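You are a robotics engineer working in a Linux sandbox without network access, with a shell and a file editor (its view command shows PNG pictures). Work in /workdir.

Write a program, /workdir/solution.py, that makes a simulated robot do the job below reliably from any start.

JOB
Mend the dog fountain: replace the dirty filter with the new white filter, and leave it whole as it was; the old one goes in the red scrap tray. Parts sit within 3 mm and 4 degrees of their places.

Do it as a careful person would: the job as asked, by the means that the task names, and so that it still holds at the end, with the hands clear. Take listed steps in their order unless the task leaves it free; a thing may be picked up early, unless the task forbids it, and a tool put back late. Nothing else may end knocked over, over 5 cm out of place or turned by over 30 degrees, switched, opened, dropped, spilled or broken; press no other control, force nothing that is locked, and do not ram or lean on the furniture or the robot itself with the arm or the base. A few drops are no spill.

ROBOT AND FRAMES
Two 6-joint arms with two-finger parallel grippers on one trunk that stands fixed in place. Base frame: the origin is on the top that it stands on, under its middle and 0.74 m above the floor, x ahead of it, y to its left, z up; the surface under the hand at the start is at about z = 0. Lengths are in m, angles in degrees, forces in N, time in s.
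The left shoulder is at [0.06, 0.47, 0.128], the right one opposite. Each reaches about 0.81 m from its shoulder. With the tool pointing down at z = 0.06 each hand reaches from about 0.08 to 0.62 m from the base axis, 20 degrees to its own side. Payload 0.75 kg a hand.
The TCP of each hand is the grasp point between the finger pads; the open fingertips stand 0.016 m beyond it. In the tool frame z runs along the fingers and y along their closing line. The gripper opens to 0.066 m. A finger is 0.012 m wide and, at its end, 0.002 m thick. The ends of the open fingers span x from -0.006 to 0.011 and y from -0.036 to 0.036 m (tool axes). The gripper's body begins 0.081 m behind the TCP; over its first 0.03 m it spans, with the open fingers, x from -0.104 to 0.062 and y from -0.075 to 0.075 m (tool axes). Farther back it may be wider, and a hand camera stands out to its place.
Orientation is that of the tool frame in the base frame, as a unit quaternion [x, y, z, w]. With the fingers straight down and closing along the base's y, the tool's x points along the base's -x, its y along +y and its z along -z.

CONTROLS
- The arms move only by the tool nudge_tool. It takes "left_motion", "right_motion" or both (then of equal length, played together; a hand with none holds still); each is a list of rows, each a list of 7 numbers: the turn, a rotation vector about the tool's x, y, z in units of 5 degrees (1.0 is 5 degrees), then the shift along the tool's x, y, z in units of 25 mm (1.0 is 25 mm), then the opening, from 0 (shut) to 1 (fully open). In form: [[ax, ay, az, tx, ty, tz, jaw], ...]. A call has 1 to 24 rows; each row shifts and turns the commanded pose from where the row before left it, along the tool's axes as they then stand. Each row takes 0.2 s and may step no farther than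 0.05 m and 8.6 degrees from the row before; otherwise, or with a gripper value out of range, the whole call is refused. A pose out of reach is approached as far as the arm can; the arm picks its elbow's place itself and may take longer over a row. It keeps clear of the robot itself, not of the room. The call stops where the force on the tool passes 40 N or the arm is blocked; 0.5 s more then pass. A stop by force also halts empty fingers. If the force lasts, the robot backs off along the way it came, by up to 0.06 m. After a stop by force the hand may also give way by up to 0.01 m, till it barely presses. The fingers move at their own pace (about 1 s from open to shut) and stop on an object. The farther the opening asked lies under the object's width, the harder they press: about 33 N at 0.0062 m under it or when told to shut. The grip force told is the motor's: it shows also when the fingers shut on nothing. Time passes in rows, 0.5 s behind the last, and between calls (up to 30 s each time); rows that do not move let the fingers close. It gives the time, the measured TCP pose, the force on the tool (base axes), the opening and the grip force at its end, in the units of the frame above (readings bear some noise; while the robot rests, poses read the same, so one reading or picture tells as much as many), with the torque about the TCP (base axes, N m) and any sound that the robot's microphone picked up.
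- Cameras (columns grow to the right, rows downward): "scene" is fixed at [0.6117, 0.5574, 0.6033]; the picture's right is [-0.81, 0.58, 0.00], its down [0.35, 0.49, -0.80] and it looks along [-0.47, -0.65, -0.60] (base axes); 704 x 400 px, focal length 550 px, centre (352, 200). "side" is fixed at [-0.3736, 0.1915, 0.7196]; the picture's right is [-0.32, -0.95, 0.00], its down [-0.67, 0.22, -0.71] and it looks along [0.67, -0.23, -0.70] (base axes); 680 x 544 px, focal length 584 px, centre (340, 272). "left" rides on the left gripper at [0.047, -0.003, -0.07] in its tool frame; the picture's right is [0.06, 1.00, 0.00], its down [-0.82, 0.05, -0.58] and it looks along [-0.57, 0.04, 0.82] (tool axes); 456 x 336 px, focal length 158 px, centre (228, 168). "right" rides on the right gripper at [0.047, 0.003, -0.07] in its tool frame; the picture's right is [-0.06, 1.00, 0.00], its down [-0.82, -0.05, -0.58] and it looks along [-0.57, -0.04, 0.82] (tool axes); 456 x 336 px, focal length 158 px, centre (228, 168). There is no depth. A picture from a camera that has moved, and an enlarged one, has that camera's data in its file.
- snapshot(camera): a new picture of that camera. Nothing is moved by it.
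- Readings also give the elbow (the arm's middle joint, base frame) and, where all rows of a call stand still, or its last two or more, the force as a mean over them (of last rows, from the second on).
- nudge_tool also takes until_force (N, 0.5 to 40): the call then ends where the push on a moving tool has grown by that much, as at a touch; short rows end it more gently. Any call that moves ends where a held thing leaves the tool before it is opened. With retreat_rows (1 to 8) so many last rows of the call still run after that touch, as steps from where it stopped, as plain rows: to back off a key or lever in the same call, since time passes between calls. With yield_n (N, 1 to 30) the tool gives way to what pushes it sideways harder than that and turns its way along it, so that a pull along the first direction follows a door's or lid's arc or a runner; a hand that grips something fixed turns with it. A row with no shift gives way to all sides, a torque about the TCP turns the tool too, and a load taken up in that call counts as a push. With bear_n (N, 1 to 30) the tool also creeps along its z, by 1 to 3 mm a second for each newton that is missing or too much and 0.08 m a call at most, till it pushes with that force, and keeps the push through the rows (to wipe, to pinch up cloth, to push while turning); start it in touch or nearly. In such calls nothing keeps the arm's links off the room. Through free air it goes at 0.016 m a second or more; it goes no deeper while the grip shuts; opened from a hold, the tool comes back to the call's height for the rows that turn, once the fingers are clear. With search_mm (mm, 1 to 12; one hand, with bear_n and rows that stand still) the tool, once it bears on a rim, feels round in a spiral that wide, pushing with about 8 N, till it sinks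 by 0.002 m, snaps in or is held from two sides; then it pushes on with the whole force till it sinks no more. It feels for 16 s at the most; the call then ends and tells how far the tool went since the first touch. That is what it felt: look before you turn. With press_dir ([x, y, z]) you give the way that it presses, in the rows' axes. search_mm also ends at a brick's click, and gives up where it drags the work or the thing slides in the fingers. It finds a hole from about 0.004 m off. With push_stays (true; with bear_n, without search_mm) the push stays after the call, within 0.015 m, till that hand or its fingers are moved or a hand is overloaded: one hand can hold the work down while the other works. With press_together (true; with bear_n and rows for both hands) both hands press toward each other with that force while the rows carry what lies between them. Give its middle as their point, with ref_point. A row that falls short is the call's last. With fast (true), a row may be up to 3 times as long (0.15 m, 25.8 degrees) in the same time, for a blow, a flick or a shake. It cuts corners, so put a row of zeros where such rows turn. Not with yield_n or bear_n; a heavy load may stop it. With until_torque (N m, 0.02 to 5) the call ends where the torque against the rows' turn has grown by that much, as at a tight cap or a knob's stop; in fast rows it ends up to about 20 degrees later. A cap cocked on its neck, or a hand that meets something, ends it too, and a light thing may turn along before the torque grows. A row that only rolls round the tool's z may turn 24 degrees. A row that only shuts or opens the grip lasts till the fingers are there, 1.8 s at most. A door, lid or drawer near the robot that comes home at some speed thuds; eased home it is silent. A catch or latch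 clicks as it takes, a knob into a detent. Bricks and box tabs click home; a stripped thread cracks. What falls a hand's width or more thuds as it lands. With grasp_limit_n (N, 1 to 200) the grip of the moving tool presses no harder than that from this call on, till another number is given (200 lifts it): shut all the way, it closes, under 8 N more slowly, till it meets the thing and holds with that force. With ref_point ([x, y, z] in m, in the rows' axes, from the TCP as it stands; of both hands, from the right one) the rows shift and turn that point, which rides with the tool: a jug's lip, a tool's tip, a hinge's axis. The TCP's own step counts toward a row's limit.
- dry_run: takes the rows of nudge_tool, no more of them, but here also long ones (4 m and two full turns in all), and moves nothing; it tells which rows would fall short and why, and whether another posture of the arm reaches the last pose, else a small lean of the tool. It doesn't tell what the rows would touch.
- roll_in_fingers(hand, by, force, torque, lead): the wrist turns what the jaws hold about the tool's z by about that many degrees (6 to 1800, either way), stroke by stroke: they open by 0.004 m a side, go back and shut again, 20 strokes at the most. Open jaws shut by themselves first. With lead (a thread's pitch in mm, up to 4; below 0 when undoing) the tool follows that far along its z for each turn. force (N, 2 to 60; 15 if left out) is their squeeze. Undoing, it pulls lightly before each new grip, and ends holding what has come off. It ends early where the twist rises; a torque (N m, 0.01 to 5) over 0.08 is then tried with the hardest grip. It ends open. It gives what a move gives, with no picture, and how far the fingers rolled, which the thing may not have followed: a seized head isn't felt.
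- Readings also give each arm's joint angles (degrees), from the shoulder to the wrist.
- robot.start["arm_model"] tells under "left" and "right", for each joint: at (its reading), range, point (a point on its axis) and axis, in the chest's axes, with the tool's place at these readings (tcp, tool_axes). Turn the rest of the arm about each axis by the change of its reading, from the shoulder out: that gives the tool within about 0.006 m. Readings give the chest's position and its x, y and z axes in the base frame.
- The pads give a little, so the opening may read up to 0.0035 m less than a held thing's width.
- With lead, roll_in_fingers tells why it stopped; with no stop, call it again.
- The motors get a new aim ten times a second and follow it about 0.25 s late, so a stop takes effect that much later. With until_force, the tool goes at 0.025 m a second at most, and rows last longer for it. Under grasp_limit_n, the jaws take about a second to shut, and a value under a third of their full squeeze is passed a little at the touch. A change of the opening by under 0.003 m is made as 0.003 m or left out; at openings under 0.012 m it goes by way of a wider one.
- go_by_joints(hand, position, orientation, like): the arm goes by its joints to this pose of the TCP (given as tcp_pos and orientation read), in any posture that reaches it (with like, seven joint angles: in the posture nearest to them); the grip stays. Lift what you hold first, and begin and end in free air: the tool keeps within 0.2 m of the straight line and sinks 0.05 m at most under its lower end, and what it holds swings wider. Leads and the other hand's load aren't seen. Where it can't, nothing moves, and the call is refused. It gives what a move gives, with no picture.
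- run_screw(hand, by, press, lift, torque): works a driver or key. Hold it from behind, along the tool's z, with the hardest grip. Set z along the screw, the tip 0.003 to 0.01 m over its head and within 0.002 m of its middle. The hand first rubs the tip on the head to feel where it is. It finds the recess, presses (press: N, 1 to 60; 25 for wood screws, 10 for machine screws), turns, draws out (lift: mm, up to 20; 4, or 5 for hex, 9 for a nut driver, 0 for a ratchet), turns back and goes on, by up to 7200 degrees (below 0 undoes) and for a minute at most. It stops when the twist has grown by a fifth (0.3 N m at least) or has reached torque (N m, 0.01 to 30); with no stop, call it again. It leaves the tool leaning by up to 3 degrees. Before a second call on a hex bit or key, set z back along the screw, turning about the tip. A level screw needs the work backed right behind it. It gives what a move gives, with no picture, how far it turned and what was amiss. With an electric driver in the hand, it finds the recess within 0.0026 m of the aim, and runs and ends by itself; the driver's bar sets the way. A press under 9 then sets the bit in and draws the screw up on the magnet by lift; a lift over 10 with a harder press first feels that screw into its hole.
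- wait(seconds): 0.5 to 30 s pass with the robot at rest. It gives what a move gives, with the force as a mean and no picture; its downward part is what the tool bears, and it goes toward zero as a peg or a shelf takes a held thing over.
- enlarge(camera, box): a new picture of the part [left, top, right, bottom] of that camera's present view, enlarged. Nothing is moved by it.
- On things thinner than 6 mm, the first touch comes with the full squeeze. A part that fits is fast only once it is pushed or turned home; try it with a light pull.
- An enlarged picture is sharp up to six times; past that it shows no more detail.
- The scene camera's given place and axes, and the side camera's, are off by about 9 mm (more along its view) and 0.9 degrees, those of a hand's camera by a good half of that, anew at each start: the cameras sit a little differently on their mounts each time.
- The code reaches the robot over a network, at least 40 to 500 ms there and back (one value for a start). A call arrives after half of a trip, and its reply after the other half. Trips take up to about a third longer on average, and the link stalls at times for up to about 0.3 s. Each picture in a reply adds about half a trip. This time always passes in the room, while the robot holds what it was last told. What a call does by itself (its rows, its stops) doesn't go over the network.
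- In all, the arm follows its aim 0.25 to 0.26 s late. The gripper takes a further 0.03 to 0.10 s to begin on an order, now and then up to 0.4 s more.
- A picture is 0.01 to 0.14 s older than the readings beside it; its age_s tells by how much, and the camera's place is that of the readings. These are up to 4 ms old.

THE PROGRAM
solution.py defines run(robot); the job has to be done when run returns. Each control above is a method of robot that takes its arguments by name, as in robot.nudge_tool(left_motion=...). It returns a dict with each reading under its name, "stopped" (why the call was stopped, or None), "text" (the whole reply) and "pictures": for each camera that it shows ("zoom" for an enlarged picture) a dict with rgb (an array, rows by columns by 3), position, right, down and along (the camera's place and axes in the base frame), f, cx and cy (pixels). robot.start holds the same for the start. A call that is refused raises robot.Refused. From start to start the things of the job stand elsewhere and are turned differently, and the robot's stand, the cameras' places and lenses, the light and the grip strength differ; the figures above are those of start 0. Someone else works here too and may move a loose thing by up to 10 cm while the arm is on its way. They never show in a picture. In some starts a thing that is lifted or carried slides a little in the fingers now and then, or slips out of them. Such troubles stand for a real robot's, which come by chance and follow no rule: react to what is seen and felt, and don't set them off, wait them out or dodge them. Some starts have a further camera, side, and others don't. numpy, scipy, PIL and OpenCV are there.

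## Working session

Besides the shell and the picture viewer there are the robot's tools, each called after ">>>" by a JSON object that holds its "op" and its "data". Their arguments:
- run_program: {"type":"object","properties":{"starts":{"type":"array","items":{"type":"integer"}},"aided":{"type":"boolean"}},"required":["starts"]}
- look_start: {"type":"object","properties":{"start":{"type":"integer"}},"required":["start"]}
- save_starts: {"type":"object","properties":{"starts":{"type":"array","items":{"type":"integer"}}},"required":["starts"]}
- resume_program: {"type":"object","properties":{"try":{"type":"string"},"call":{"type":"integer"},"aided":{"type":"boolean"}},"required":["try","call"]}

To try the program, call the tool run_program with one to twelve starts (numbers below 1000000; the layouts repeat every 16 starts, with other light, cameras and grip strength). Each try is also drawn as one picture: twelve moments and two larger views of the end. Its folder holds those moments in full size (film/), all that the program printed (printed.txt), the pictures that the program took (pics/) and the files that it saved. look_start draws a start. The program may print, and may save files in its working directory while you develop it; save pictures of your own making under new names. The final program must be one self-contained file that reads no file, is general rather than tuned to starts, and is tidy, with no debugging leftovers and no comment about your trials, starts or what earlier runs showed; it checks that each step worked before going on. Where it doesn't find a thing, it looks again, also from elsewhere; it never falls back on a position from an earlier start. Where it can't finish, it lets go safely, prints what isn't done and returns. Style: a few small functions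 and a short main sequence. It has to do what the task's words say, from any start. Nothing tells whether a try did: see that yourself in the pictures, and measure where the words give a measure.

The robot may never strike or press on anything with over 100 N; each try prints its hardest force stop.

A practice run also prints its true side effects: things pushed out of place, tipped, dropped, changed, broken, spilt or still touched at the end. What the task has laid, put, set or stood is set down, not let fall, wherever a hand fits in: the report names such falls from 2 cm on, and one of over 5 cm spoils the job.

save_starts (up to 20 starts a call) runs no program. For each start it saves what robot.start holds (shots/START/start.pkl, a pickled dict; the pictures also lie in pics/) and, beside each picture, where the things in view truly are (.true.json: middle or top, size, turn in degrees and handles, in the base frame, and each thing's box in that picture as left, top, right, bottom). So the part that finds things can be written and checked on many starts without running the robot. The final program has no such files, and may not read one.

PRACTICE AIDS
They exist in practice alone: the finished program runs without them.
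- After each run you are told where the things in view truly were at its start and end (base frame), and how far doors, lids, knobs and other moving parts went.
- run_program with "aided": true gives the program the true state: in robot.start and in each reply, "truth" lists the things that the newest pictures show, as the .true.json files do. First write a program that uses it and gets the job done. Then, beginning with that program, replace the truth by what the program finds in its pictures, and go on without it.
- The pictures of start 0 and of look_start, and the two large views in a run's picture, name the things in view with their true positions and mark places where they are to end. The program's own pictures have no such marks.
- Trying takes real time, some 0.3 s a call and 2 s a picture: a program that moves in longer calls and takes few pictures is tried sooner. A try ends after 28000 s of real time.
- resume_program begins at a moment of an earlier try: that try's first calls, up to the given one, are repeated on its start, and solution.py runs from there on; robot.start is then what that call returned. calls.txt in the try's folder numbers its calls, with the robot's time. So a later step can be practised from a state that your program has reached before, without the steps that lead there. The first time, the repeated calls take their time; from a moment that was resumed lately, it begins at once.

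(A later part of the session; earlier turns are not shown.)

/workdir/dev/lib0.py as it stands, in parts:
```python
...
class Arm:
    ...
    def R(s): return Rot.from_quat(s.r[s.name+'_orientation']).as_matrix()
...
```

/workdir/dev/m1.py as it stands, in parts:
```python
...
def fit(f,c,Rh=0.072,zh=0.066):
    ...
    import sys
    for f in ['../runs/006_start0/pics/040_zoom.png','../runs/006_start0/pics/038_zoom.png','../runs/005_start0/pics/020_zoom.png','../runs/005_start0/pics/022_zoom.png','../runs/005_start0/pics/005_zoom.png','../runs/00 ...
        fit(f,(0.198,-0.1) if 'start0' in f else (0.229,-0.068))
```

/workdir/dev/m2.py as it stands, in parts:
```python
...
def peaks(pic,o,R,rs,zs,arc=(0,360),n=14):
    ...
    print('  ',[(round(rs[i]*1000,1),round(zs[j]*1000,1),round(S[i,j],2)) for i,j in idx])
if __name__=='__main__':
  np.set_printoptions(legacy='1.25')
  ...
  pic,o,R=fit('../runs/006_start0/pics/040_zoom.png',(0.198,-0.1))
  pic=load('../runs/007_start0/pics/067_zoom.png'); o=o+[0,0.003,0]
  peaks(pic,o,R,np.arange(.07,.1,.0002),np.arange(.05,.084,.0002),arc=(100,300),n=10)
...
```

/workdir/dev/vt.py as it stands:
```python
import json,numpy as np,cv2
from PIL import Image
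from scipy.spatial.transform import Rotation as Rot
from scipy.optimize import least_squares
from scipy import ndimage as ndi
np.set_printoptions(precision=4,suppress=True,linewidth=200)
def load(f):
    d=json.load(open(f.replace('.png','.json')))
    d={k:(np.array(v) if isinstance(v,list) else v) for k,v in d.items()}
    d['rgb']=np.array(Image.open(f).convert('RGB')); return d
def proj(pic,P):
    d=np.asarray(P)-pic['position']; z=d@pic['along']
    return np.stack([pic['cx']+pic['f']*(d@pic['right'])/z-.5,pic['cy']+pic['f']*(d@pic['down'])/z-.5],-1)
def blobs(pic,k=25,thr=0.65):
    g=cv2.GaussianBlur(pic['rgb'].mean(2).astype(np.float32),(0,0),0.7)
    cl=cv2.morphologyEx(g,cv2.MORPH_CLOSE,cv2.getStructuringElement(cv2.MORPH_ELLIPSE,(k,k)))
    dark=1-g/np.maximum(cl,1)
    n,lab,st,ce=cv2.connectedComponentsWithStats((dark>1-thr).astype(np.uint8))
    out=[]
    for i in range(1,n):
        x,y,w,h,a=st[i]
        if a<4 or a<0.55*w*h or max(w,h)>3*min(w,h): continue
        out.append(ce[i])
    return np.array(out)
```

View /tmp/a.png

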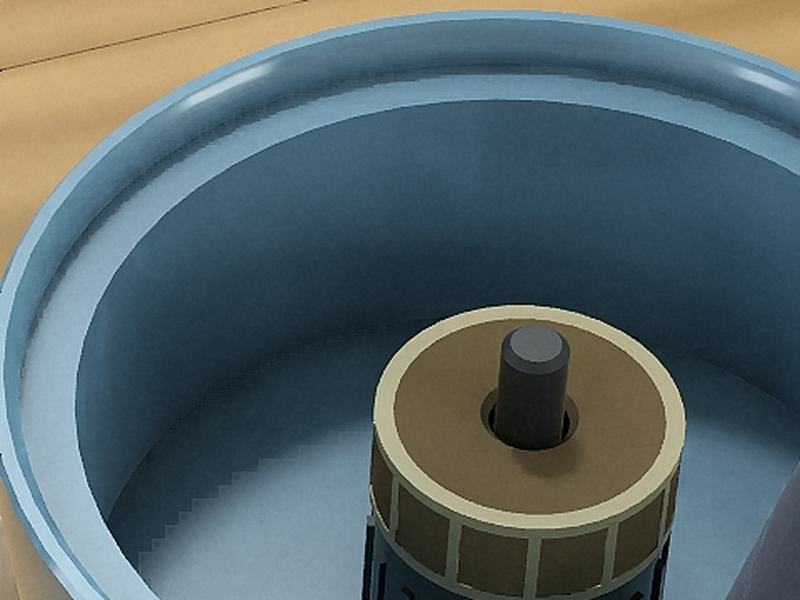

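>>> {"op": "save_starts", "data": {"starts": [16,17,18,19,20,21,22,23,24,25,26,27,28,29,30,31,100,1001,20002,300003]}}

```text
shots/16: start.pkl, pics/000_scene.true.json, pics/000_right.true.json, pics/000_left.true.json, pics/000_side.true.json
shots/17: start.pkl, pics/000_scene.true.json, pics/000_right.true.json, pics/000_left.true.json, pics/000_side.true.json
shots/18: start.pkl, pics/000_scene.true.json, pics/000_right.true.json, pics/000_left.true.json, pics/000_side.true.json
shots/19: start.pkl, pics/000_scene.true.json, pics/000_right.true.json, pics/000_left.true.json, pics/000_side.true.json
shots/20: start.pkl, pics/000_scene.true.json, pics/000_right.true.json, pics/000_left.true.json, pics/000_side.true.json
shots/21: start.pkl, pics/000_scene.true.json, pics/000_right.true.json, pics/000_left.true.json, pics/000_side.true.json
shots/22: start.pkl, pics/000_scene.true.json, pics/000_right.true.json, pics/000_left.true.json, pics/000_side.true.json
shots/23: start.pkl, pics/000_scene.true.json, pics/000_right.true.json, pics/000_left.true.json, pics/000_side.true.json
shots/24: start.pkl, pics/000_scene.true.json, pics/000_right.true.json, pics/000_left.true.json, pics/000_side.true.json
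shots/25: start.pkl, pics/000_scene.true.json, pics/000_right.true.json, pics/000_left.true.json, pics/000_side.true.json
shots/26: start.pkl, pics/000_scene.true.json, pics/000_right.true.json, pics/000_left.true.json, pics/000_side.true.json
shots/27: start.pkl, pics/000_scene.true.json, pics/000_right.true.json, pics/000_left.true.json, pics/000_side.true.json
shots/28: start.pkl, pics/000_scene.true.json, pics/000_right.true.json, pics/000_left.true.json, pics/000_side.true.json
shots/29: start.pkl, pics/000_scene.true.json, pics/000_right.true.json, pics/000_left.true.json, pics/000_side.true.json
shots/30: start.pkl, pics/000_scene.true.json, pics/000_right.true.json, pics/000_left.true.json, pics/000_side.true.json
shots/31: start.pkl, pics/000_scene.true.json, pics/000_right.true.json, pics/000_left.true.json, pics/000_side.true.json
shots/100: start.pkl, pics/000_scene.true.json, pics/000_right.true.json, pics/000_left.true.json, pics/000_side.true.json
shots/1001: start.pkl, pics/000_scene.true.json, pics/000_right.true.json, pics/000_left.true.json, pics/000_side.true.json
shots/20002: start.pkl, pics/000_scene.true.json, pics/000_right.true.json, pics/000_left.true.json, pics/000_side.true.json
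shots/300003: start.pkl, pics/000_scene.true.json, pics/000_right.true.json, pics/000_left.true.json, pics/000_side.true.json
```

```bash
cd /workdir; python3 -c "
import json,glob,pickle,os
import numpy as np
from PIL import Image
S=sorted(int(s) for s in os.listdir('shots'))
for s in S[16:]:
    seen={}
    for f in glob.glob(f'shots/{s}/pics/*.true.json'):
        for t in json.load(open(f))['things']: seen[t['name']]=t
    d=pickle.load(open(f'shots/{s}/start.pkl','rb'))
    print(s,s%16,len(d['pictures']),d['pictures']['left']['f'],d['pictures']['right']['f'],d['pictures']['scene']['position'],d['pictures']['side']['position'] if 'side' in d['pictures'] else None,seen['dog fountain bowl']['centre'][:2],seen.get('white filter',{}).get('centre'))
W=Image.new('RGB',(228*6,168*4))
for i,s in enumerate(S[:12]):
    for j,c in enumerate(('left','right')):
        W.paste(Image.open(f'shots/{s}/pics/000_{c}.png').resize((228,168),Image.LANCZOS),(((2*i+j)%6)*228,((2*i+j)//6)*168))
W.save('/tmp/a.png')
"
```

```text
16 0 4 158.2 158.2 [-0.2492  0.1851  0.829 ] [0.3455 0.1515 0.9574] [0.198, -0.1] [0.139, 0.256, 0.016]
17 1 4 158.2 158.2 [ 0.5864 -0.5747  1.0611] [-0.1707  0.5789  0.6517] [0.175, -0.066] [0.179, 0.208, 0.018]
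18 2 4 158.2 158.2 [0.0109 0.5812 0.8749] [-0.9079  0.1333  0.7003] [0.273, -0.113] [0.334, -0.356, 0.017]
19 3 4 158.2 158.2 [-0.6763 -0.1084  0.9256] [ 0.3068 -0.5686  0.7034] [0.218, -0.053] [0.137, 0.161, 0.018]
20 4 4 158.2 158.2 [-0.7595  0.0382  1.5728] [ 0.848  -0.0992  0.9713] [0.182, -0.162] [0.373, -0.334, 0.018]
21 5 4 158.2 158.2 [-0.5887  0.4649  0.8917] [ 0.3138 -0.1402  0.9629] [0.194, -0.089] [0.147, 0.155, 0.018]
22 6 4 158.2 158.2 [0.7812 0.8567 0.7385] [-0.6042  0.6254  0.784 ] [0.189, -0.042] [0.126, 0.213, 0.018]
23 7 4 158.2 158.2 [0.5073 0.6176 0.6541] [-0.1937  0.5433  0.6977] [0.172, -0.044] [0.179, 0.227, 0.017]
24 8 4 158.2 158.2 [-0.3284  0.4939  0.7274] [ 0.4602 -1.2917  0.4865] [0.21, -0.153] [0.362, -0.274, 0.018]
25 9 4 158.2 158.2 [-0.2596  0.1877  0.8023] [ 0.3305 -0.1183  0.9565] [0.213, -0.129] [0.19, 0.147, 0.018]
26 10 4 158.2 158.2 [-0.2281  0.3055  0.8325] [ 0.6223 -0.5529  1.1072] [0.184, -0.079] [0.222, 0.131, 0.015]
27 11 4 158.2 158.2 [-0.9977  0.2935  1.2817] [ 0.8782 -0.1963  0.951 ] [0.14, -0.114] [0.239, -0.261, 0.017]
28 12 4 158.2 158.2 [ 0.5044 -1.1197  0.9047] [ 0.9473 -0.4737  0.7155] [0.187, -0.057] [0.37, -0.347, 0.018]
29 13 4 158.2 158.2 [-0.4768  0.151   0.6906] [ 0.618  -1.0913  1.1369] [0.207, 0.005] [0.147, 0.232, 0.018]
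30 14 4 158.2 158.2 [ 0.6129 -0.5522  0.7804] [ 0.982  -0.9583  1.2916] [0.195, 0.017] [0.194, 0.252, 0.017]
31 15 4 158.2 158.2 [-0.9521 -0.0553  1.3653] [-0.3806 -0.0518  0.8778] [0.229, -0.068] [0.365, -0.363, 0.018]
100 4 4 158.2 158.2 [-0.7589 -0.0413  0.9619] [ 0.3076 -1.124   0.962 ] [0.182, -0.162] [0.373, -0.334, 0.018]
1001 9 4 158.2 158.2 [-0.1245  0.399   0.7935] [0.3678 0.1105 0.9606] [0.213, -0.129] [0.19, 0.147, 0.018]
20002 2 4 158.2 158.2 [-0.4629  0.1765  0.7478] [ 0.9202 -0.5629  0.7466] [0.273, -0.113] [0.334, -0.356, 0.017]
300003 3 4 158.2 158.2 [0.8323 0.7995 0.793 ] [-0.366   0.2184  0.7339] [0.218, -0.053] [0.137, 0.161, 0.018]
```

View /tmp/a.png

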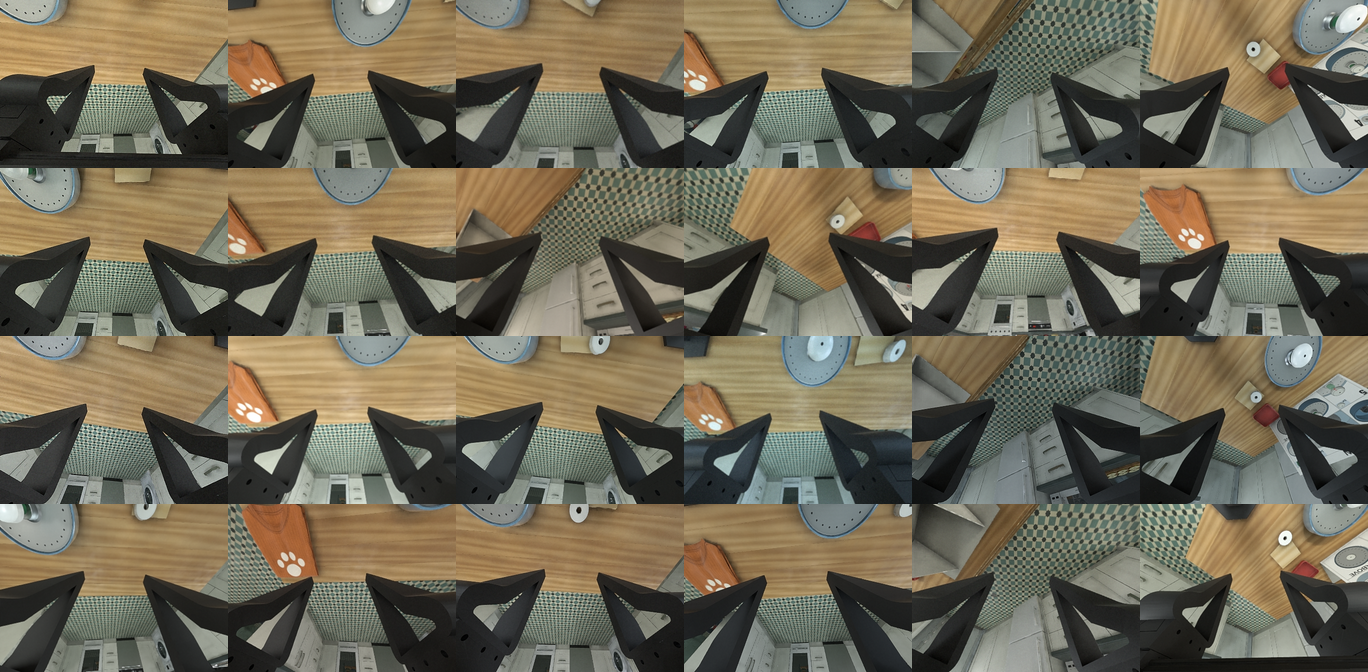

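```bash
cd /workdir/dev; cat > m3.py <<'E'
from vt import *
import pickle,os
S=sorted(int(s) for s in os.listdir('../shots'))
res={'left':[],'right':[]}
for s in S:
    d=pickle.load(open(f'../shots/{s}/start.pkl','rb'))
    for c in res:
        if c=='left' and d['left_tcp_pos'][1]>0.3: continue
        if c=='right' and d['right_tcp_pos'][1]<-0.45: continue
        pic=d['pictures'][c]; p=np.array(d[c+'_tcp_pos']); R=Rot.from_quat(d[c+'_orientation']).as_matrix()
        g=cv2.resize(pic['rgb'].mean(2).astype(np.float32),None,fx=4,fy=4,interpolation=cv2.INTER_CUBIC)
        bg=np.median(g[400:500,760:1060]); m=g<0.62*bg
        lab,n=ndi.label(ndi.binary_opening(m,iterations=1))
        tips=[]
        for sx,seed in((1,(4*205,4*135)),(-1,(4*205,4*325))):
            k=np.bincount(lab[seed[0]-60:seed[0]+60,seed[1]-60:seed[1]+60].ravel())[1:].argmax()+1
            yy,xx=np.nonzero(lab==k); ok=(sx*(xx-912)<0)&(yy>380); yy,xx=yy[ok],xx[ok]
            i=np.argmax(0.7*sx*xx-yy); tips.append([(xx[i]+.5)/4,(yy[i]+.5)/4])
        o=R.T@(pic['position']-p); A=np.array([pic['right'],pic['down'],pic['along']])@R
        out=[]
        for u,v in tips:
            r=np.array([(u-228)/pic['f'],(v-168)/pic['f'],1])@A
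            out+=list((o+r*(0.016-o[2])/r[2])[:2]*1000)
        res[c].append(out+list(o*1000)+list(A.ravel()))
for c in res:
    a=np.array(res[c]); print(c,len(a),'\n',np.median(a,0),'\n',a.std(0))
    print(np.sort(a[:,3]-a[:,1]).round(1))
E
python3 m3.py; python3 -c "
from PIL import Image
a=Image.open('../runs/004_start0/pics/051_zoom.png').crop((60,100,400,220)).resize((1020,360),Image.LANCZOS); a=a.point(lambda v:int(255*(v/255)**0.6)); a.save('/tmp/a.png')"
```

```text
left 19 
 [  9.7217 -31.9756   9.5021  33.2449  47.0609  -3.0813 -69.3105   0.0605   0.9982   0.0004  -0.8165   0.0497  -0.5751  -0.5741   0.0343   0.8181] 
 [3.3995 3.8852 3.4574 2.9077 0.7139 0.5151 0.6286 0.001  0.0001 0.001  0.0007 0.0012 0.001  0.001  0.0007 0.0007]
[58.  58.4 60.7 61.9 62.4 62.4 62.6 64.  64.3 65.1 65.1 65.3 65.3 65.9 67.5 68.  68.3 68.3 72.3]
right 30 
 [  8.4566 -34.9159   8.6989  31.8769  47.4085   2.7003 -70.9385  -0.0597   0.9982  -0.0001  -0.8167  -0.0486  -0.5751  -0.574   -0.0342   0.8181] 
 [9.211  6.7091 6.5835 6.6074 0.79   0.4832 0.9723 0.0011 0.0001 0.0011 0.0006 0.0011 0.0008 0.0008 0.0011 0.0006]
[47.4 52.7 58.3 58.7 59.3 61.3 62.4 63.8 64.5 66.3 66.4 66.8 67.8 67.9 68.4 68.6 68.8 68.9 69.4 71.4 72.9 72.9 73.  73.2 74.6 74.9 75.5 75.7 75.9 97.8]
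```

View /tmp/a.png

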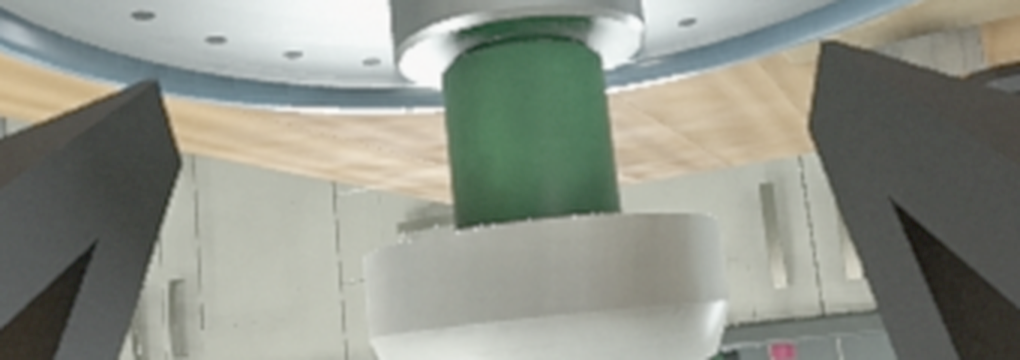

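```bash
cd /workdir/dev; cat > m4.py <<'E'
from m1 import *
np.set_printoptions(legacy='1.25')
def prof(pic,o,R,mask,zs,rmax):
    a=np.radians(np.arange(0,360,2)); U=np.c_[np.cos(a),np.sin(a),0*a]; out=[]
    for z in zs:
        for r in np.arange(rmax,0,-.0001):
            q=proj(pic,(r*U+[0,0,z])@R.T+o)
            v=ndi.map_coordinates(mask.astype(float),q[:,::-1].T,order=1,cval=1)
            if (v<.5).sum()<=1: break
        out.append((round(z*1000,1),round(r*1000,1)))
    print(out)
pic,o,R=fit('../runs/005_start0/pics/022_zoom.png',(0.198,-0.1),zh=0.0652)
m=pic['rgb'].min(2)>175; m=ndi.binary_fill_holes(m); lab,_=ndi.label(m); m=lab==lab[150,300]
prof(pic,o,R,m,np.arange(.116,.145,.002),.03)
pic,o,R=fit('../runs/005_start0/pics/010_right.png',(0.198,-0.1),zh=0.0652)
pic,o,R=fit('../runs/003_start15/pics/007_zoom.png',(0.229,-0.068),zh=0.0652)
pic,o,R=fit('../runs/006_start0/pics/038_zoom.png',(0.198,-0.1),zh=0.0652)
g=np.log(pic['rgb'].astype(float)+5); m=ndi.binary_fill_holes(np.pad(g[...,2]-g[...,0]>-0.3,((0,1),(0,0)),constant_values=True))[:-1]
prof(pic,o,R,m,np.arange(.0,.076,.006),.1)
from m2 import peaks
peaks(pic,o,R,np.arange(.09,.1,.0002),np.arange(.066,.078,.0002),arc=(-80,80),n=4)
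peaks(pic,o,R,np.arange(.09,.1,.0002),np.arange(.066,.078,.0002),arc=(100,260),n=4)
pic=load('../runs/005_start0/pics/021_scene.png')
peaks(pic,o,R,np.arange(.07,.1,.0002),np.arange(-.001,.002,.0002),arc=(-60,60),n=2)
E
python3 m4.py; python3 -c "
from PIL import Image
a=Image.open('../runs/005_start0/pics/011_zoom.png').crop((130,190,360,336)).resize((690,438),Image.LANCZOS);a.save('/tmp/a.png')"
```

```text
../runs/005_start0/pics/022_zoom.png 14 0.0659330085790438 [18.8456  2.9488  2.8021] [ 0.626   0.0574 10.0316]
[(116.0, 21.8), (118.0, 22.5), (120.0, 23.3), (122.0, 23.8), (124.0, 24.4), (126.0, 24.9), (128.0, 25.4), (130.0, 25.2), (132.0, 25.0), (134.0, 23.7), (136.0, 22.4), (138.0, 21.0), (140.0, 18.0), (142.0, 14.6), (144.0, 11.1)]
../runs/005_start0/pics/010_right.png 3 1.38875966039017 [0. 0. 0.] [0. 0. 0.]
../runs/003_start15/pics/007_zoom.png 16 0.25494163424291943 [-10.0554  -2.5797   9.8287] [-0.52    0.0471  2.0462]
../runs/006_start0/pics/038_zoom.png 22 0.07424750489291364 [17.5248  3.3774  2.7536] [ 0.6402  0.0619 10.0757]
[(0.0, 84.0), (6.0, 85.3), (12.0, 86.2), (18.0, 87.4), (24.0, 88.5), (30.0, 89.4), (36.0, 90.4), (42.0, 91.4), (48.0, 92.3), (54.0, 92.9), (60.0, 93.5), (66.0, 94.4), (72.0, 92.9)]
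   [(91.0, 67.8, 0.34), (91.0, 69.8, 0.33), (90.8, 66.0, 0.3), (94.0, 72.0, 0.3)]
   [(92.6, 72.4, 0.37), (97.4, 69.4, 0.34), (90.0, 67.6, 0.27), (99.6, 77.8, 0.11)]
   [(85.6, 1.8, 0.41), (99.8, 1.8, 0.32)]
```

```bash
cd /workdir/dev; cat > m5.py <<'E'
from m1 import *
np.set_printoptions(legacy='1.25')
def prof(pic,o,R,pts,zs,rmax):
    hull=cv2.convexHull(np.float32(pts))
    a=np.radians(np.arange(0,360,2)); U=np.c_[np.cos(a),np.sin(a),0*a]; out=[]
    for z in zs:
        for r in np.arange(rmax,0,-.0001):
            q=proj(pic,(r*U+[0,0,z])@R.T+o)
            if min(cv2.pointPolygonTest(hull,(float(u),float(v)),True) for u,v in q)>-0.3: break
        out.append((round(z*1000,1),round(r*1000,1)))
    print(out)
def trace(pic,c,angs,r0,r1):
    g=cv2.GaussianBlur(pic['rgb'].astype(np.float32),(0,0),0.8); out=[]
    for a in np.radians(angs):
        s=np.arange(r0,r1,.25); q=np.float32(c+s[:,None]*[np.cos(a),np.sin(a)])
        p=cv2.remap(g,q[None,:,0],q[None,:,1],cv2.INTER_LINEAR)[0][:,2]
        out.append(q[np.argmin(np.gradient(p))])
    return np.array(out)
pic,o,R=fit('../runs/005_start0/pics/022_zoom.png',(0.198,-0.1),zh=0.0652)
print(proj(pic,np.array([[0,0,.13],[0,0,.1432]])@R.T+o))
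pts=trace(pic,np.array([297,152.]),np.arange(0,360,5),55,90)
prof(pic,o,R,pts,np.arange(.116,.146,.002),.03)
pic,o,R=fit('../runs/003_start15/pics/007_zoom.png',(0.229,-0.068),zh=0.0652)
pts=trace(pic,np.array([371,107.]),np.arange(0,360,5),74,95)
prof(pic,o,R,pts,np.arange(.116,.146,.002),.03)
from m2 import peaks
peaks(pic,o,R,np.arange(.022,.03,.0002),np.arange(.11,.14,.0002),arc=(-70,70),n=3)
peaks(pic,o,R,np.arange(.001,.005,.0002),np.arange(.135,.15,.0002),n=1)
peaks(pic,o,R,np.arange(.088,.1,.0002),np.arange(.062,.078,.0002),arc=(170,290),n=6)
E
python3 m5.py
```

```text
../runs/005_start0/pics/022_zoom.png 14 0.0659330085790438 [18.8456  2.9488  2.8021] [ 0.626   0.0574 10.0316]
[[296.1777 141.3757]
 [294.3221 107.6356]]
[(116.0, 24.6), (118.0, 27.0), (120.0, 27.1), (122.0, 27.1), (124.0, 27.1), (126.0, 27.1), (128.0, 27.1), (130.0, 26.7), (132.0, 26.1), (134.0, 25.2), (136.0, 24.3), (138.0, 21.9), (140.0, 18.4), (142.0, 14.9), (144.0, 11.5)]
../runs/003_start15/pics/007_zoom.png 16 0.25494163424291943 [-10.0554  -2.5797   9.8287] [-0.52    0.0471  2.0462]
[(116.0, 25.8), (118.0, 26.9), (120.0, 27.0), (122.0, 27.0), (124.0, 27.0), (126.0, 27.0), (128.0, 26.9), (130.0, 26.7), (132.0, 25.9), (134.0, 25.1), (136.0, 24.2), (138.0, 22.8), (140.0, 21.0), (142.0, 19.3), (144.0, 17.5)]
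   [(26.8, 117.2, 0.66), (27.0, 129.6, 0.27), (28.4, 131.6, 0.25)]
   [(3.0, 143.2, 1.0)]
   [(88.8, 65.8, 0.59), (96.0, 69.6, 0.41), (89.4, 74.4, 0.27), (96.2, 66.2, 0.27), (89.8, 77.2, 0.26), (96.2, 64.2, 0.25)]
```

```bash
cd /workdir/dev; cat > p1_vision.py <<'E'
"""Replace the filter of the dog fountain."""
from dataclasses import dataclass, field

import cv2
import numpy as np
from scipy import ndimage
from scipy.spatial.transform import Rotation

MM = 0.001
UP = np.array([0.0, 0.0, 1.0])


def unit(v):
    return v / np.linalg.norm(v)


def flat(v):
    return np.asarray(v) * [1, 1, 0]


def gap(a, b):
    """Distance between two points, seen from above."""
    return np.linalg.norm(flat(a - b))


def angle(a, b):
    return np.degrees(np.arccos(np.clip(a @ b, -1, 1)))


def swing(a, b):
    """The shortest rotation that takes direction a to direction b."""
    return Rotation.align_vectors([b], [a])[0]


def spokes(axis, count, phase=0.0):
    """Directions spread evenly round an axis."""
    first = unit(np.cross(axis, [0.31, 0.95, 0.04]))
    turn = phase + np.arange(count) * 2 * np.pi / count
    return np.outer(np.cos(turn), first) + np.outer(np.sin(turn), np.cross(axis, first))


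# ---------------------------------------------------------------- the parts

@dataclass
class Pose:
    """Where a round part is: the middle of its underside and its axis; how well a picture bore that out."""
    foot: np.ndarray
    axis: np.ndarray = field(default_factory=lambda: UP)
    score: float = 0.0

    def at(self, height):
        return self.foot + height * self.axis


@dataclass
class Part:
    """A body of revolution. Lengths in the profile and the rings are in mm."""
    name: str
    profile: list       # (radius, height) round its outline
    rings: list         # further edges: (radius, height, lip that they are seen through, darker inside)
    seat: float = 0.0   # height of its underside in the fountain
    hold: float = 0.0   # height of the fingertips over its underside in a grip
    width: float = 0.0  # opening of the fingers in a grip

    @property
    def radius(self):
        return max(r for r, _ in self.profile) * MM

    @property
    def height(self):
        return max(z for _, z in self.profile) * MM

    def cloud(self, pose):
        out = spokes(pose.axis, 96)
        return np.vstack([pose.at(z * MM) + r * MM * out for r, z in self.profile])

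    def edges(self, view, pose):
        """Points on the edges that the view should show, their normals in the picture, and which are darker inside."""
        cloud = self.cloud(pose)
        cloud = cloud[view.depth(cloud) > 0.01]
        normals = [spokes(UP, 72)[:, :2]]
        points = [cloud[np.argmax(view.project(cloud) @ normals[0].T, axis=0)]]
        darker = [np.zeros(72, bool)]
        eye = (view.origin - pose.foot) @ pose.axis
        for r, z, lip, dark in self.rings:
            if (eye > z * MM) != (z > 0):
                continue
            out = spokes(pose.axis, 16 if r < 10 else 48)
            ring = pose.at(z * MM) + r * MM * out
            seen = view.depth(ring) > 0.01
            if lip:
                through = ring + (view.origin - ring) * (lip[1] - z) * MM / (eye - z * MM)
                seen &= np.linalg.norm(through - pose.at(lip[1] * MM), axis=1) < lip[0] * MM
            ring, out = ring[seen], out[seen]
            along = view.project(ring + 1e-4 * np.cross(pose.axis, out)) - view.project(ring)
            normal = along[:, ::-1] * [-1, 1] / np.linalg.norm(along, axis=1, keepdims=True)
            points.append(ring)
            normals.append(normal if z > 0 else -normal)
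            darker.append(np.full(len(ring), dark))
        return np.vstack(points), np.vstack(normals), np.concatenate(darker)


FILTER_PROFILE = [(27, 0), (27, 20)]
FILTER_RINGS = [(27, 20, None, False), (7, 18.6, (8.5, 20), True)]
BELL = Part("bell", [(27, 0), (27, 12), (26.2, 15.4), (23.8, 18.6), (19.5, 21.6), (13, 24.1), (3, 25.7)],
            [(3, 25.7, None, True), (8, -0.1, None, True)], seat=0.1175, hold=0.005, width=0.053)
DISH = Part("dish", [(89, 0), (89, 3.2)], [], seat=0.062, hold=0.012, width=0.039)
NEW_FILTER = Part("white filter", FILTER_PROFILE, FILTER_RINGS, seat=0.040, hold=0.007, width=0.053)
OLD_FILTER = Part("dirty filter", FILTER_PROFILE, FILTER_RINGS + [(23.8, 20, None, True)], 0.040, 0.007, 0.053)
BOWL = Part("bowl", [(85.5, 0), (96, 62), (96, 70), (95, 72)], [(92.8, 72, None, False)])
OPEN_BOWL = Part("bowl", BOWL.profile, BOWL.rings + [(80, 62, (93, 72), True)])
HOLE_COUNT, HOLE_CIRCLE, HOLE_RADIUS = 24, 0.072, 0.0023    # the drain holes of the dish
STEM_TOP, SPOUT_TOP, SPOUT_HEIGHT = 0.078, 0.129, 0.067


# ---------------------------------------------------------------- seeing

def sample(image, pixels):
    xy = np.float32(pixels).reshape(-1, pixels.shape[-2], 2)
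    values = cv2.remap(image, xy[..., 0], xy[..., 1], cv2.INTER_LINEAR, borderMode=cv2.BORDER_REPLICATE)
    return values.reshape(pixels.shape[:-1] + image.shape[2:])


class View:
    """A picture with its camera."""

    def __init__(self, picture):
        self.origin = np.array(picture["position"], float)
        self.axes = Rotation.from_matrix([picture[k] for k in ("right", "down", "along")]).as_matrix()
        self.f = picture["f"]
        self.centre = np.array([picture["cx"], picture["cy"]]) - 0.5
        self.image = cv2.GaussianBlur(np.log(np.float32(picture["rgb"]) + 15), (0, 0), 0.7)
        self.slope = [cv2.Sobel(self.image, cv2.CV_32F, dx, 1 - dx, scale=1 / 8) for dx in (1, 0)]
        self.clear = np.zeros(self.image.shape[:2], np.float32)
        self.clear[2:-2, 2:-2] = 1

    def depth(self, points):
        return (points - self.origin) @ self.axes[2]

    def project(self, points):
        local = (points - self.origin) @ self.axes.T
        return self.centre + self.f * local[..., :2] / np.maximum(local[..., 2:], 1e-3)

    def rays(self, pixels):
        return np.c_[(pixels - self.centre) / self.f, np.ones(len(pixels))] @ self.axes

    def hide(self, points):
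        """Disregard what a convex thing covers."""
        hull = cv2.convexHull(np.int32(np.round(self.project(points))))
        cv2.fillConvexPoly(self.clear, hull, 0)
        cv2.polylines(self.clear, [hull], True, 0, 5)

    def jacobian(self, points, pivot):
        """How the pixels of points move with a shift and with a turn about the pivot."""
        local = (self.project(points) - self.centre) / self.f
        shift = (self.axes[:2] - local[:, :, None] * self.axes[2]) * (self.f / self.depth(points))[:, None, None]
        return np.concatenate([shift, np.cross((points - pivot)[:, None], shift)], axis=2)

    def nearest_edges(self, pixels, normals, darker, reach):
        """How far along each normal the likeliest edge lies, and its strength from 0 to 1."""
        steps = np.linspace(-2.5 * reach - 1, 2.5 * reach + 1, 2 * int(min(4 * reach + 2, 40)) + 1)
        at = pixels[:, None] + steps[:, None] * normals[:, None]
        dx, dy = (sample(s, at) for s in self.slope)
        across = dx * normals[:, :1, None] + dy * normals[:, 1:, None]
        size = np.linalg.norm(across, axis=2)
        strength = size / (size + 0.05) * (size ** 2 / ((dx ** 2 + dy ** 2).sum(2) + 1e-9)) ** 2
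        strength *= (sample(self.clear, at) > 0.99) & ~(darker[:, None] & (across.sum(2) < 0))
        peak = (size[:, 1:-1] >= size[:, :-2]) & (size[:, 1:-1] > size[:, 2:])
        strength = strength[:, 1:-1] * peak
        row, best = np.arange(len(pixels)), np.argmax(strength * np.exp(-0.5 * (steps[1:-1] / reach) ** 2), axis=1)
        before, here, after = (size[row, best + k] for k in range(3))
        between = np.clip(0.5 * (before - after) / np.minimum(before - 2 * here + after, -1e-9), -1, 1)
        return steps[best + 1] + between * (steps[1] - steps[0]), strength[row, best]


def solve(rows, offsets, weights, tolerance, pose, guess, slack):
    """One robust step from the pose toward the picture, held to the guess within slack (m, degrees)."""
    stiffness = np.repeat([1 / slack[0], 1 / np.radians(slack[1])], 3) ** 2
    back = np.r_[guess.foot - pose.foot, np.cross(pose.axis, guess.axis)]
    step, trust = np.zeros(6), weights
    for _ in range(5):
        step = np.linalg.solve((rows.T * trust) @ rows + np.diag(stiffness), (rows.T * trust) @ offsets + stiffness * back)
        trust = weights / (1 + ((offsets - rows @ step) / tolerance) ** 2) ** 2
    return step


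def fit_edges(view, part, guess, reach=0.004, slack=(0.015, 8)):
    """Fit the part's edges to the picture; the score is the share of them that is found."""
    pose, scale = guess, view.f / max(view.depth(guess.at(part.height)), 0.02)
    fine = max(1.0, 0.4 * MM * scale)
    for width in np.r_[np.geomspace(max(reach * scale, fine), fine, 7), fine, fine]:
        if view.depth(pose.at(part.height)) < 0.02:
            return Pose(guess.foot, guess.axis)
        points, normals, darker = part.edges(view, pose)
        seen = sample(view.clear, view.project(points)) > 0.99
        if seen.sum() < 0.2 * len(points):
            return Pose(guess.foot, guess.axis)
        points, normals, darker = points[seen], normals[seen], darker[seen]
        offsets, strength = view.nearest_edges(view.project(points), normals, darker, width)
        rows = np.einsum("nk,nkj->nj", normals, view.jacobian(points, pose.foot))
        step = solve(rows, offsets, strength * (1 + darker) / width ** 2, width, pose, guess, slack)
        pose = Pose(pose.foot + step[:3], Rotation.from_rotvec(step[3:]).apply(pose.axis))
    found = (abs(offsets) < fine) & (strength > 0.25)
    pose.score = min(found.mean(), 0.3 + found[darker].mean()) if darker.any() else found.mean()
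    return pose


def dark_spots(view, pose, half):
    """Pixels of the dark spots of a drain hole's size in the plane of the dish."""
    cell, (first, second) = 0.0008, spokes(pose.axis, 4)[:2]
    ticks = np.arange(-half, half, cell)
    pixels = view.project(pose.at(DISH.height) + ticks[:, None, None] * first + ticks[:, None] * second)
    grey = cv2.GaussianBlur(sample(view.image.mean(2), pixels), (0, 0), 0.8)
    dark = cv2.morphologyEx(grey, cv2.MORPH_BLACKHAT, np.ones((11, 11), np.uint8))
    labels, count = ndimage.label((dark > 0.12) & (dark > 0.5 * ndimage.maximum_filter(dark, 9)))
    clear, spots = sample(view.clear, pixels) > 0.99, []
    for label, box in enumerate(ndimage.find_objects(labels), 1):
        blob = labels[box] == label
        if 4 <= min(blob.shape) and max(blob.shape) <= 10 and blob.mean() > 0.55 and clear[box].all():
            spots.append(np.average(pixels[box][blob], axis=0, weights=dark[box][blob]))
    return np.reshape(spots, (-1, 2))


def hole_circle(xy):
    """The middle of the circle of drain holes among points in its plane, and which points lie on it."""
    a, b, c = np.random.default_rng(0).choice(xy, (3, 1500))
    b, c = b - a, c - a
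    middles = a + (abs(b) ** 2 * c - abs(c) ** 2 * b) / (np.conj(b) * c - b * np.conj(c) + 1e-12)
    radii = abs(middles - a)
    on = (abs(abs(xy - middles[:, None]) - radii[:, None]) < 0.002) & (abs(radii / HOLE_CIRCLE - 1) < 0.25)[:, None]
    best = np.argmax(on.sum(1))
    return middles[best], on[best]


def fit_dish(view, guess, reach=0.03):
    """Fit the dish by its drain holes; the score is the share of the holes in view that is found."""
    spots = dark_spots(view, guess, HOLE_CIRCLE + reach + 0.01)
    if len(spots) < 6:
        return Pose(guess.foot, guess.axis)
    top, rays, (first, second) = guess.at(DISH.height), view.rays(spots), spokes(guess.axis, 4)[:2]
    hits = view.origin - top + rays * ((top - view.origin) @ guess.axis / (rays @ guess.axis))[:, None]
    xy = hits @ first + 1j * (hits @ second)
    middle, on = hole_circle(xy)
    if on.sum() < 6:
        return Pose(guess.foot, guess.axis)
    phase = np.angle(np.exp(1j * HOLE_COUNT * np.angle(xy[on] - middle)).sum()) / HOLE_COUNT
    top = top + middle.real * first + middle.imag * second
    top = view.origin + (top - view.origin) * HOLE_CIRCLE / np.mean(abs(xy[on] - middle))
    pose, out = Pose(top - DISH.height * guess.axis, guess.axis), spokes(guess.axis, HOLE_COUNT, phase)
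    for width in np.geomspace(0.004, 0.0007, 8):
        holes = pose.at(DISH.height) + HOLE_CIRCLE * out
        holes = holes[sample(view.clear, view.project(holes)) > 0.99]
        if len(holes) < 6:
            return Pose(guess.foot, guess.axis)
        offsets = spots - view.project(holes)[:, None]
        offsets = offsets[np.arange(len(holes)), np.argmin(np.linalg.norm(offsets, axis=2), axis=1)]
        miss = np.linalg.norm(offsets, axis=1) * view.depth(holes) / view.f
        rows = view.jacobian(holes, pose.foot).reshape(-1, 6)
        step = solve(rows, offsets.ravel(), np.repeat(10.0 * (miss < 2 * width), 2),
                     width * view.f / view.depth(holes).mean(), pose, guess, (0.1, 30))
        turn = Rotation.from_rotvec(step[3:])
        pose, out = Pose(pose.foot + step[:3], turn.apply(pose.axis)), turn.apply(out)
    found = (miss < 0.0007).sum()
    pose.score = found / len(holes) if found >= 6 else 0.0
    return pose


def fit(view, part, guess, **options):
    return fit_dish(view, guess) if part is DISH else fit_edges(view, part, guess, **options)

E
cat > tv.py <<'E'
from p1_vision import *
import vt,time
from PIL import Image, ImageDraw
def overlay(view,rgb,items,k=1):
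    im=Image.fromarray(rgb).resize((rgb.shape[1]*k,rgb.shape[0]*k),Image.LANCZOS); d=ImageDraw.Draw(im)
    for part,pose in items:
        P=part.edges(view,pose)[0]
        if part is DISH: pass
        for (u,v),c in zip(view.project(P),sample(view.clear,view.project(P))):
            u,v=(u+.5)*k,(v+.5)*k
            if abs(u)<1e4 and abs(v)<1e4: d.ellipse([u-.8,v-.8,u+.8,v+.8],fill=(255,0,255) if c>.99 else (0,255,0))
    return im
def show(n,p): print(f'{n:14s}',np.round(p.foot*1000,1),np.round(np.degrees(p.axis[:2]),1),round(p.score,2))
if __name__=='__main__':
  c=np.array([0.198,-0.1,0])
  for f in ['005_start0/pics/004_right','005_start0/pics/005_zoom','005_start0/pics/010_right','005_start0/pics/020_zoom','005_start0/pics/022_zoom','006_start0/pics/044_left','007_start0/pics/052_left','007_start0/pics/056_left']:
    pic=vt.load(f'../runs/{f}.png'); v=View(pic); print(f); t=time.time()
    d=fit_dish(v,Pose(c+[0,0,.062])); show('dish',d)
    if not d.score: continue
    for part,g in((BOWL,Pose(d.at(-.062)+[.002,-.002,.002],d.axis)),(BELL,Pose(d.at(.0555)+[.002,-.002,.002],d.axis))):
        p=fit_edges(v,part,g); show(part.name,Pose(p.at(.062 if part is BOWL else -.0555)-d.foot,p.axis-d.axis,p.score))
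  for f in ['007_start0/pics/067_zoom','007_start0/pics/069_right','008_start0/pics/079_right']:
    pic=vt.load(f'../runs/{f}.png'); v=View(pic); print(f)
    b=fit_edges(v,OPEN_BOWL,Pose(c+[0.007,0,0]),reach=.01); show('bowl',b)
    p=fit_edges(v,OLD_FILTER,Pose(b.at(.04)+[.002,-.002,.002],b.axis)); show('filter',Pose(p.at(0)-b.at(.04),p.axis-b.axis,p.score))
E
python3 tv.py
```

```text
005_start0/pics/004_right
dish           [ 207.8 -105.5   62.5] [-1.7  2. ] 1.0
bowl           [-0.2 -0.  -2. ] [0.6 1.9] 0.86
bell           [-0.4 -0.5 -0.5] [0.5 0.2] 0.83
005_start0/pics/005_zoom
dish           [ 207.7 -105.5   62.3] [-1.7  2. ] 1.0
bowl           [-0.3  0.4 -1.5] [-0.4 -0. ] 0.79
bell           [-0.3 -0.5 -0.7] [0.4 0.6] 0.88
005_start0/pics/010_right
dish           [199.2 -99.8  62.1] [-2.8  2.5] 0.62
bowl           [ 0.1  0.1 -1.4] [0.2 0.5] 0.78
bell           [0.7 3.7 0.8] [-0.1 -3. ] 0.94
005_start0/pics/020_zoom
dish           [208.1 -99.3  54.3] [-0.3  0.2] 0.5
bowl           [-5.9  1.4  7.3] [0.7 1.2] 0.4
bell           [-0.8  0.2  2.7] [-0.9  0.3] 0.81
005_start0/pics/022_zoom
dish           [217.1 -96.6  65.1] [ 0.1 -0.6] 0.74
bowl           [-0.8 -1.2 -1.5] [-0.2 -0.4] 0.7
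bell           [-1.1 -2.  -0.5] [0.4 0.7] 0.88
006_start0/pics/044_left
dish           [202.3 -99.9  53.2] [2.  0.2] 0.83
bowl           [ 0.7 -1.2 -1. ] [ 0.2 -1.4] 0.73
bell           [-10.5  19.    2.4] [  7.3 -13.8] 0.38
007_start0/pics/052_left
dish           [ 204.  -100.    53.3] [2.  0.1] 0.58
bowl           [ 1.3 -0.8 -1.3] [ 0.2 -0.1] 0.7
bell           [-6.5  1.1  6.5] [2.3 1.3] 0.35
007_start0/pics/056_left
dish           [ 205.2 -100.3   53.3] [2.1 0.1] 0.55
bowl           [ 0.6 -1.3 -1.3] [-0.  -0.8] 0.69
bell           [-3.5  0.9  5.6] [5.1 0.3] 0.47
007_start0/pics/067_zoom
bowl           [206.4 -95.4  -6.7] [-0.1 -0.3] 0.47
filter         [-6.5  3.   7.7] [0.1 0.1] 0.95
007_start0/pics/069_right
bowl           [ 209.  -102.6    0.7] [-2.1  1.9] 0.65
filter         [ 1.4  2.2 -0.6] [-2.9 -6.7] 0.93
008_start0/pics/079_right
bowl           [ 202.5 -102.9   -3.1] [-2.1  3.1] 0.7
filter         [-0.5 -3.6  3.6] [-0.3  0. ] 0.77
```

```bash
cd /workdir/dev; cat > t2.py <<'E'
from tv import *
c=np.array([0.198,-0.1,0])
ims=[]
for f,k,box in [('007_start0/pics/069_right',4,(400,0,1400,800)),('007_start0/pics/067_zoom',2,(0,0,1000,800))]:
    pic=vt.load(f'../runs/{f}.png'); v=View(pic)
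    b=fit_edges(v,OPEN_BOWL,Pose(c+[0.008,0,-0.004]),reach=.005); show('bowl',b)
    p=fit_edges(v,OLD_FILTER,Pose(b.at(.04),b.axis)); show('f',Pose(p.at(-.04),p.axis,p.score))
    ims.append(overlay(v,pic['rgb'],[(OPEN_BOWL,b),(OLD_FILTER,p)],k).crop(box).resize((700,560),Image.LANCZOS))
W=Image.new('RGB',(1400,560)); W.paste(ims[0],(0,0)); W.paste(ims[1],(700,0)); W.save('/tmp/a.png')
E
python3 t2.py
```

```text
bowl           [ 209.  -102.6    0.7] [-2.1  1.9] 0.65
f              [212.4 -95.7   0.3] [-5.  -4.8] 0.93
bowl           [206.9 -95.6  -7.2] [-0.1 -0.2] 0.49
f              [199.8 -92.5   1.1] [ 0.1 -0.1] 0.95
```

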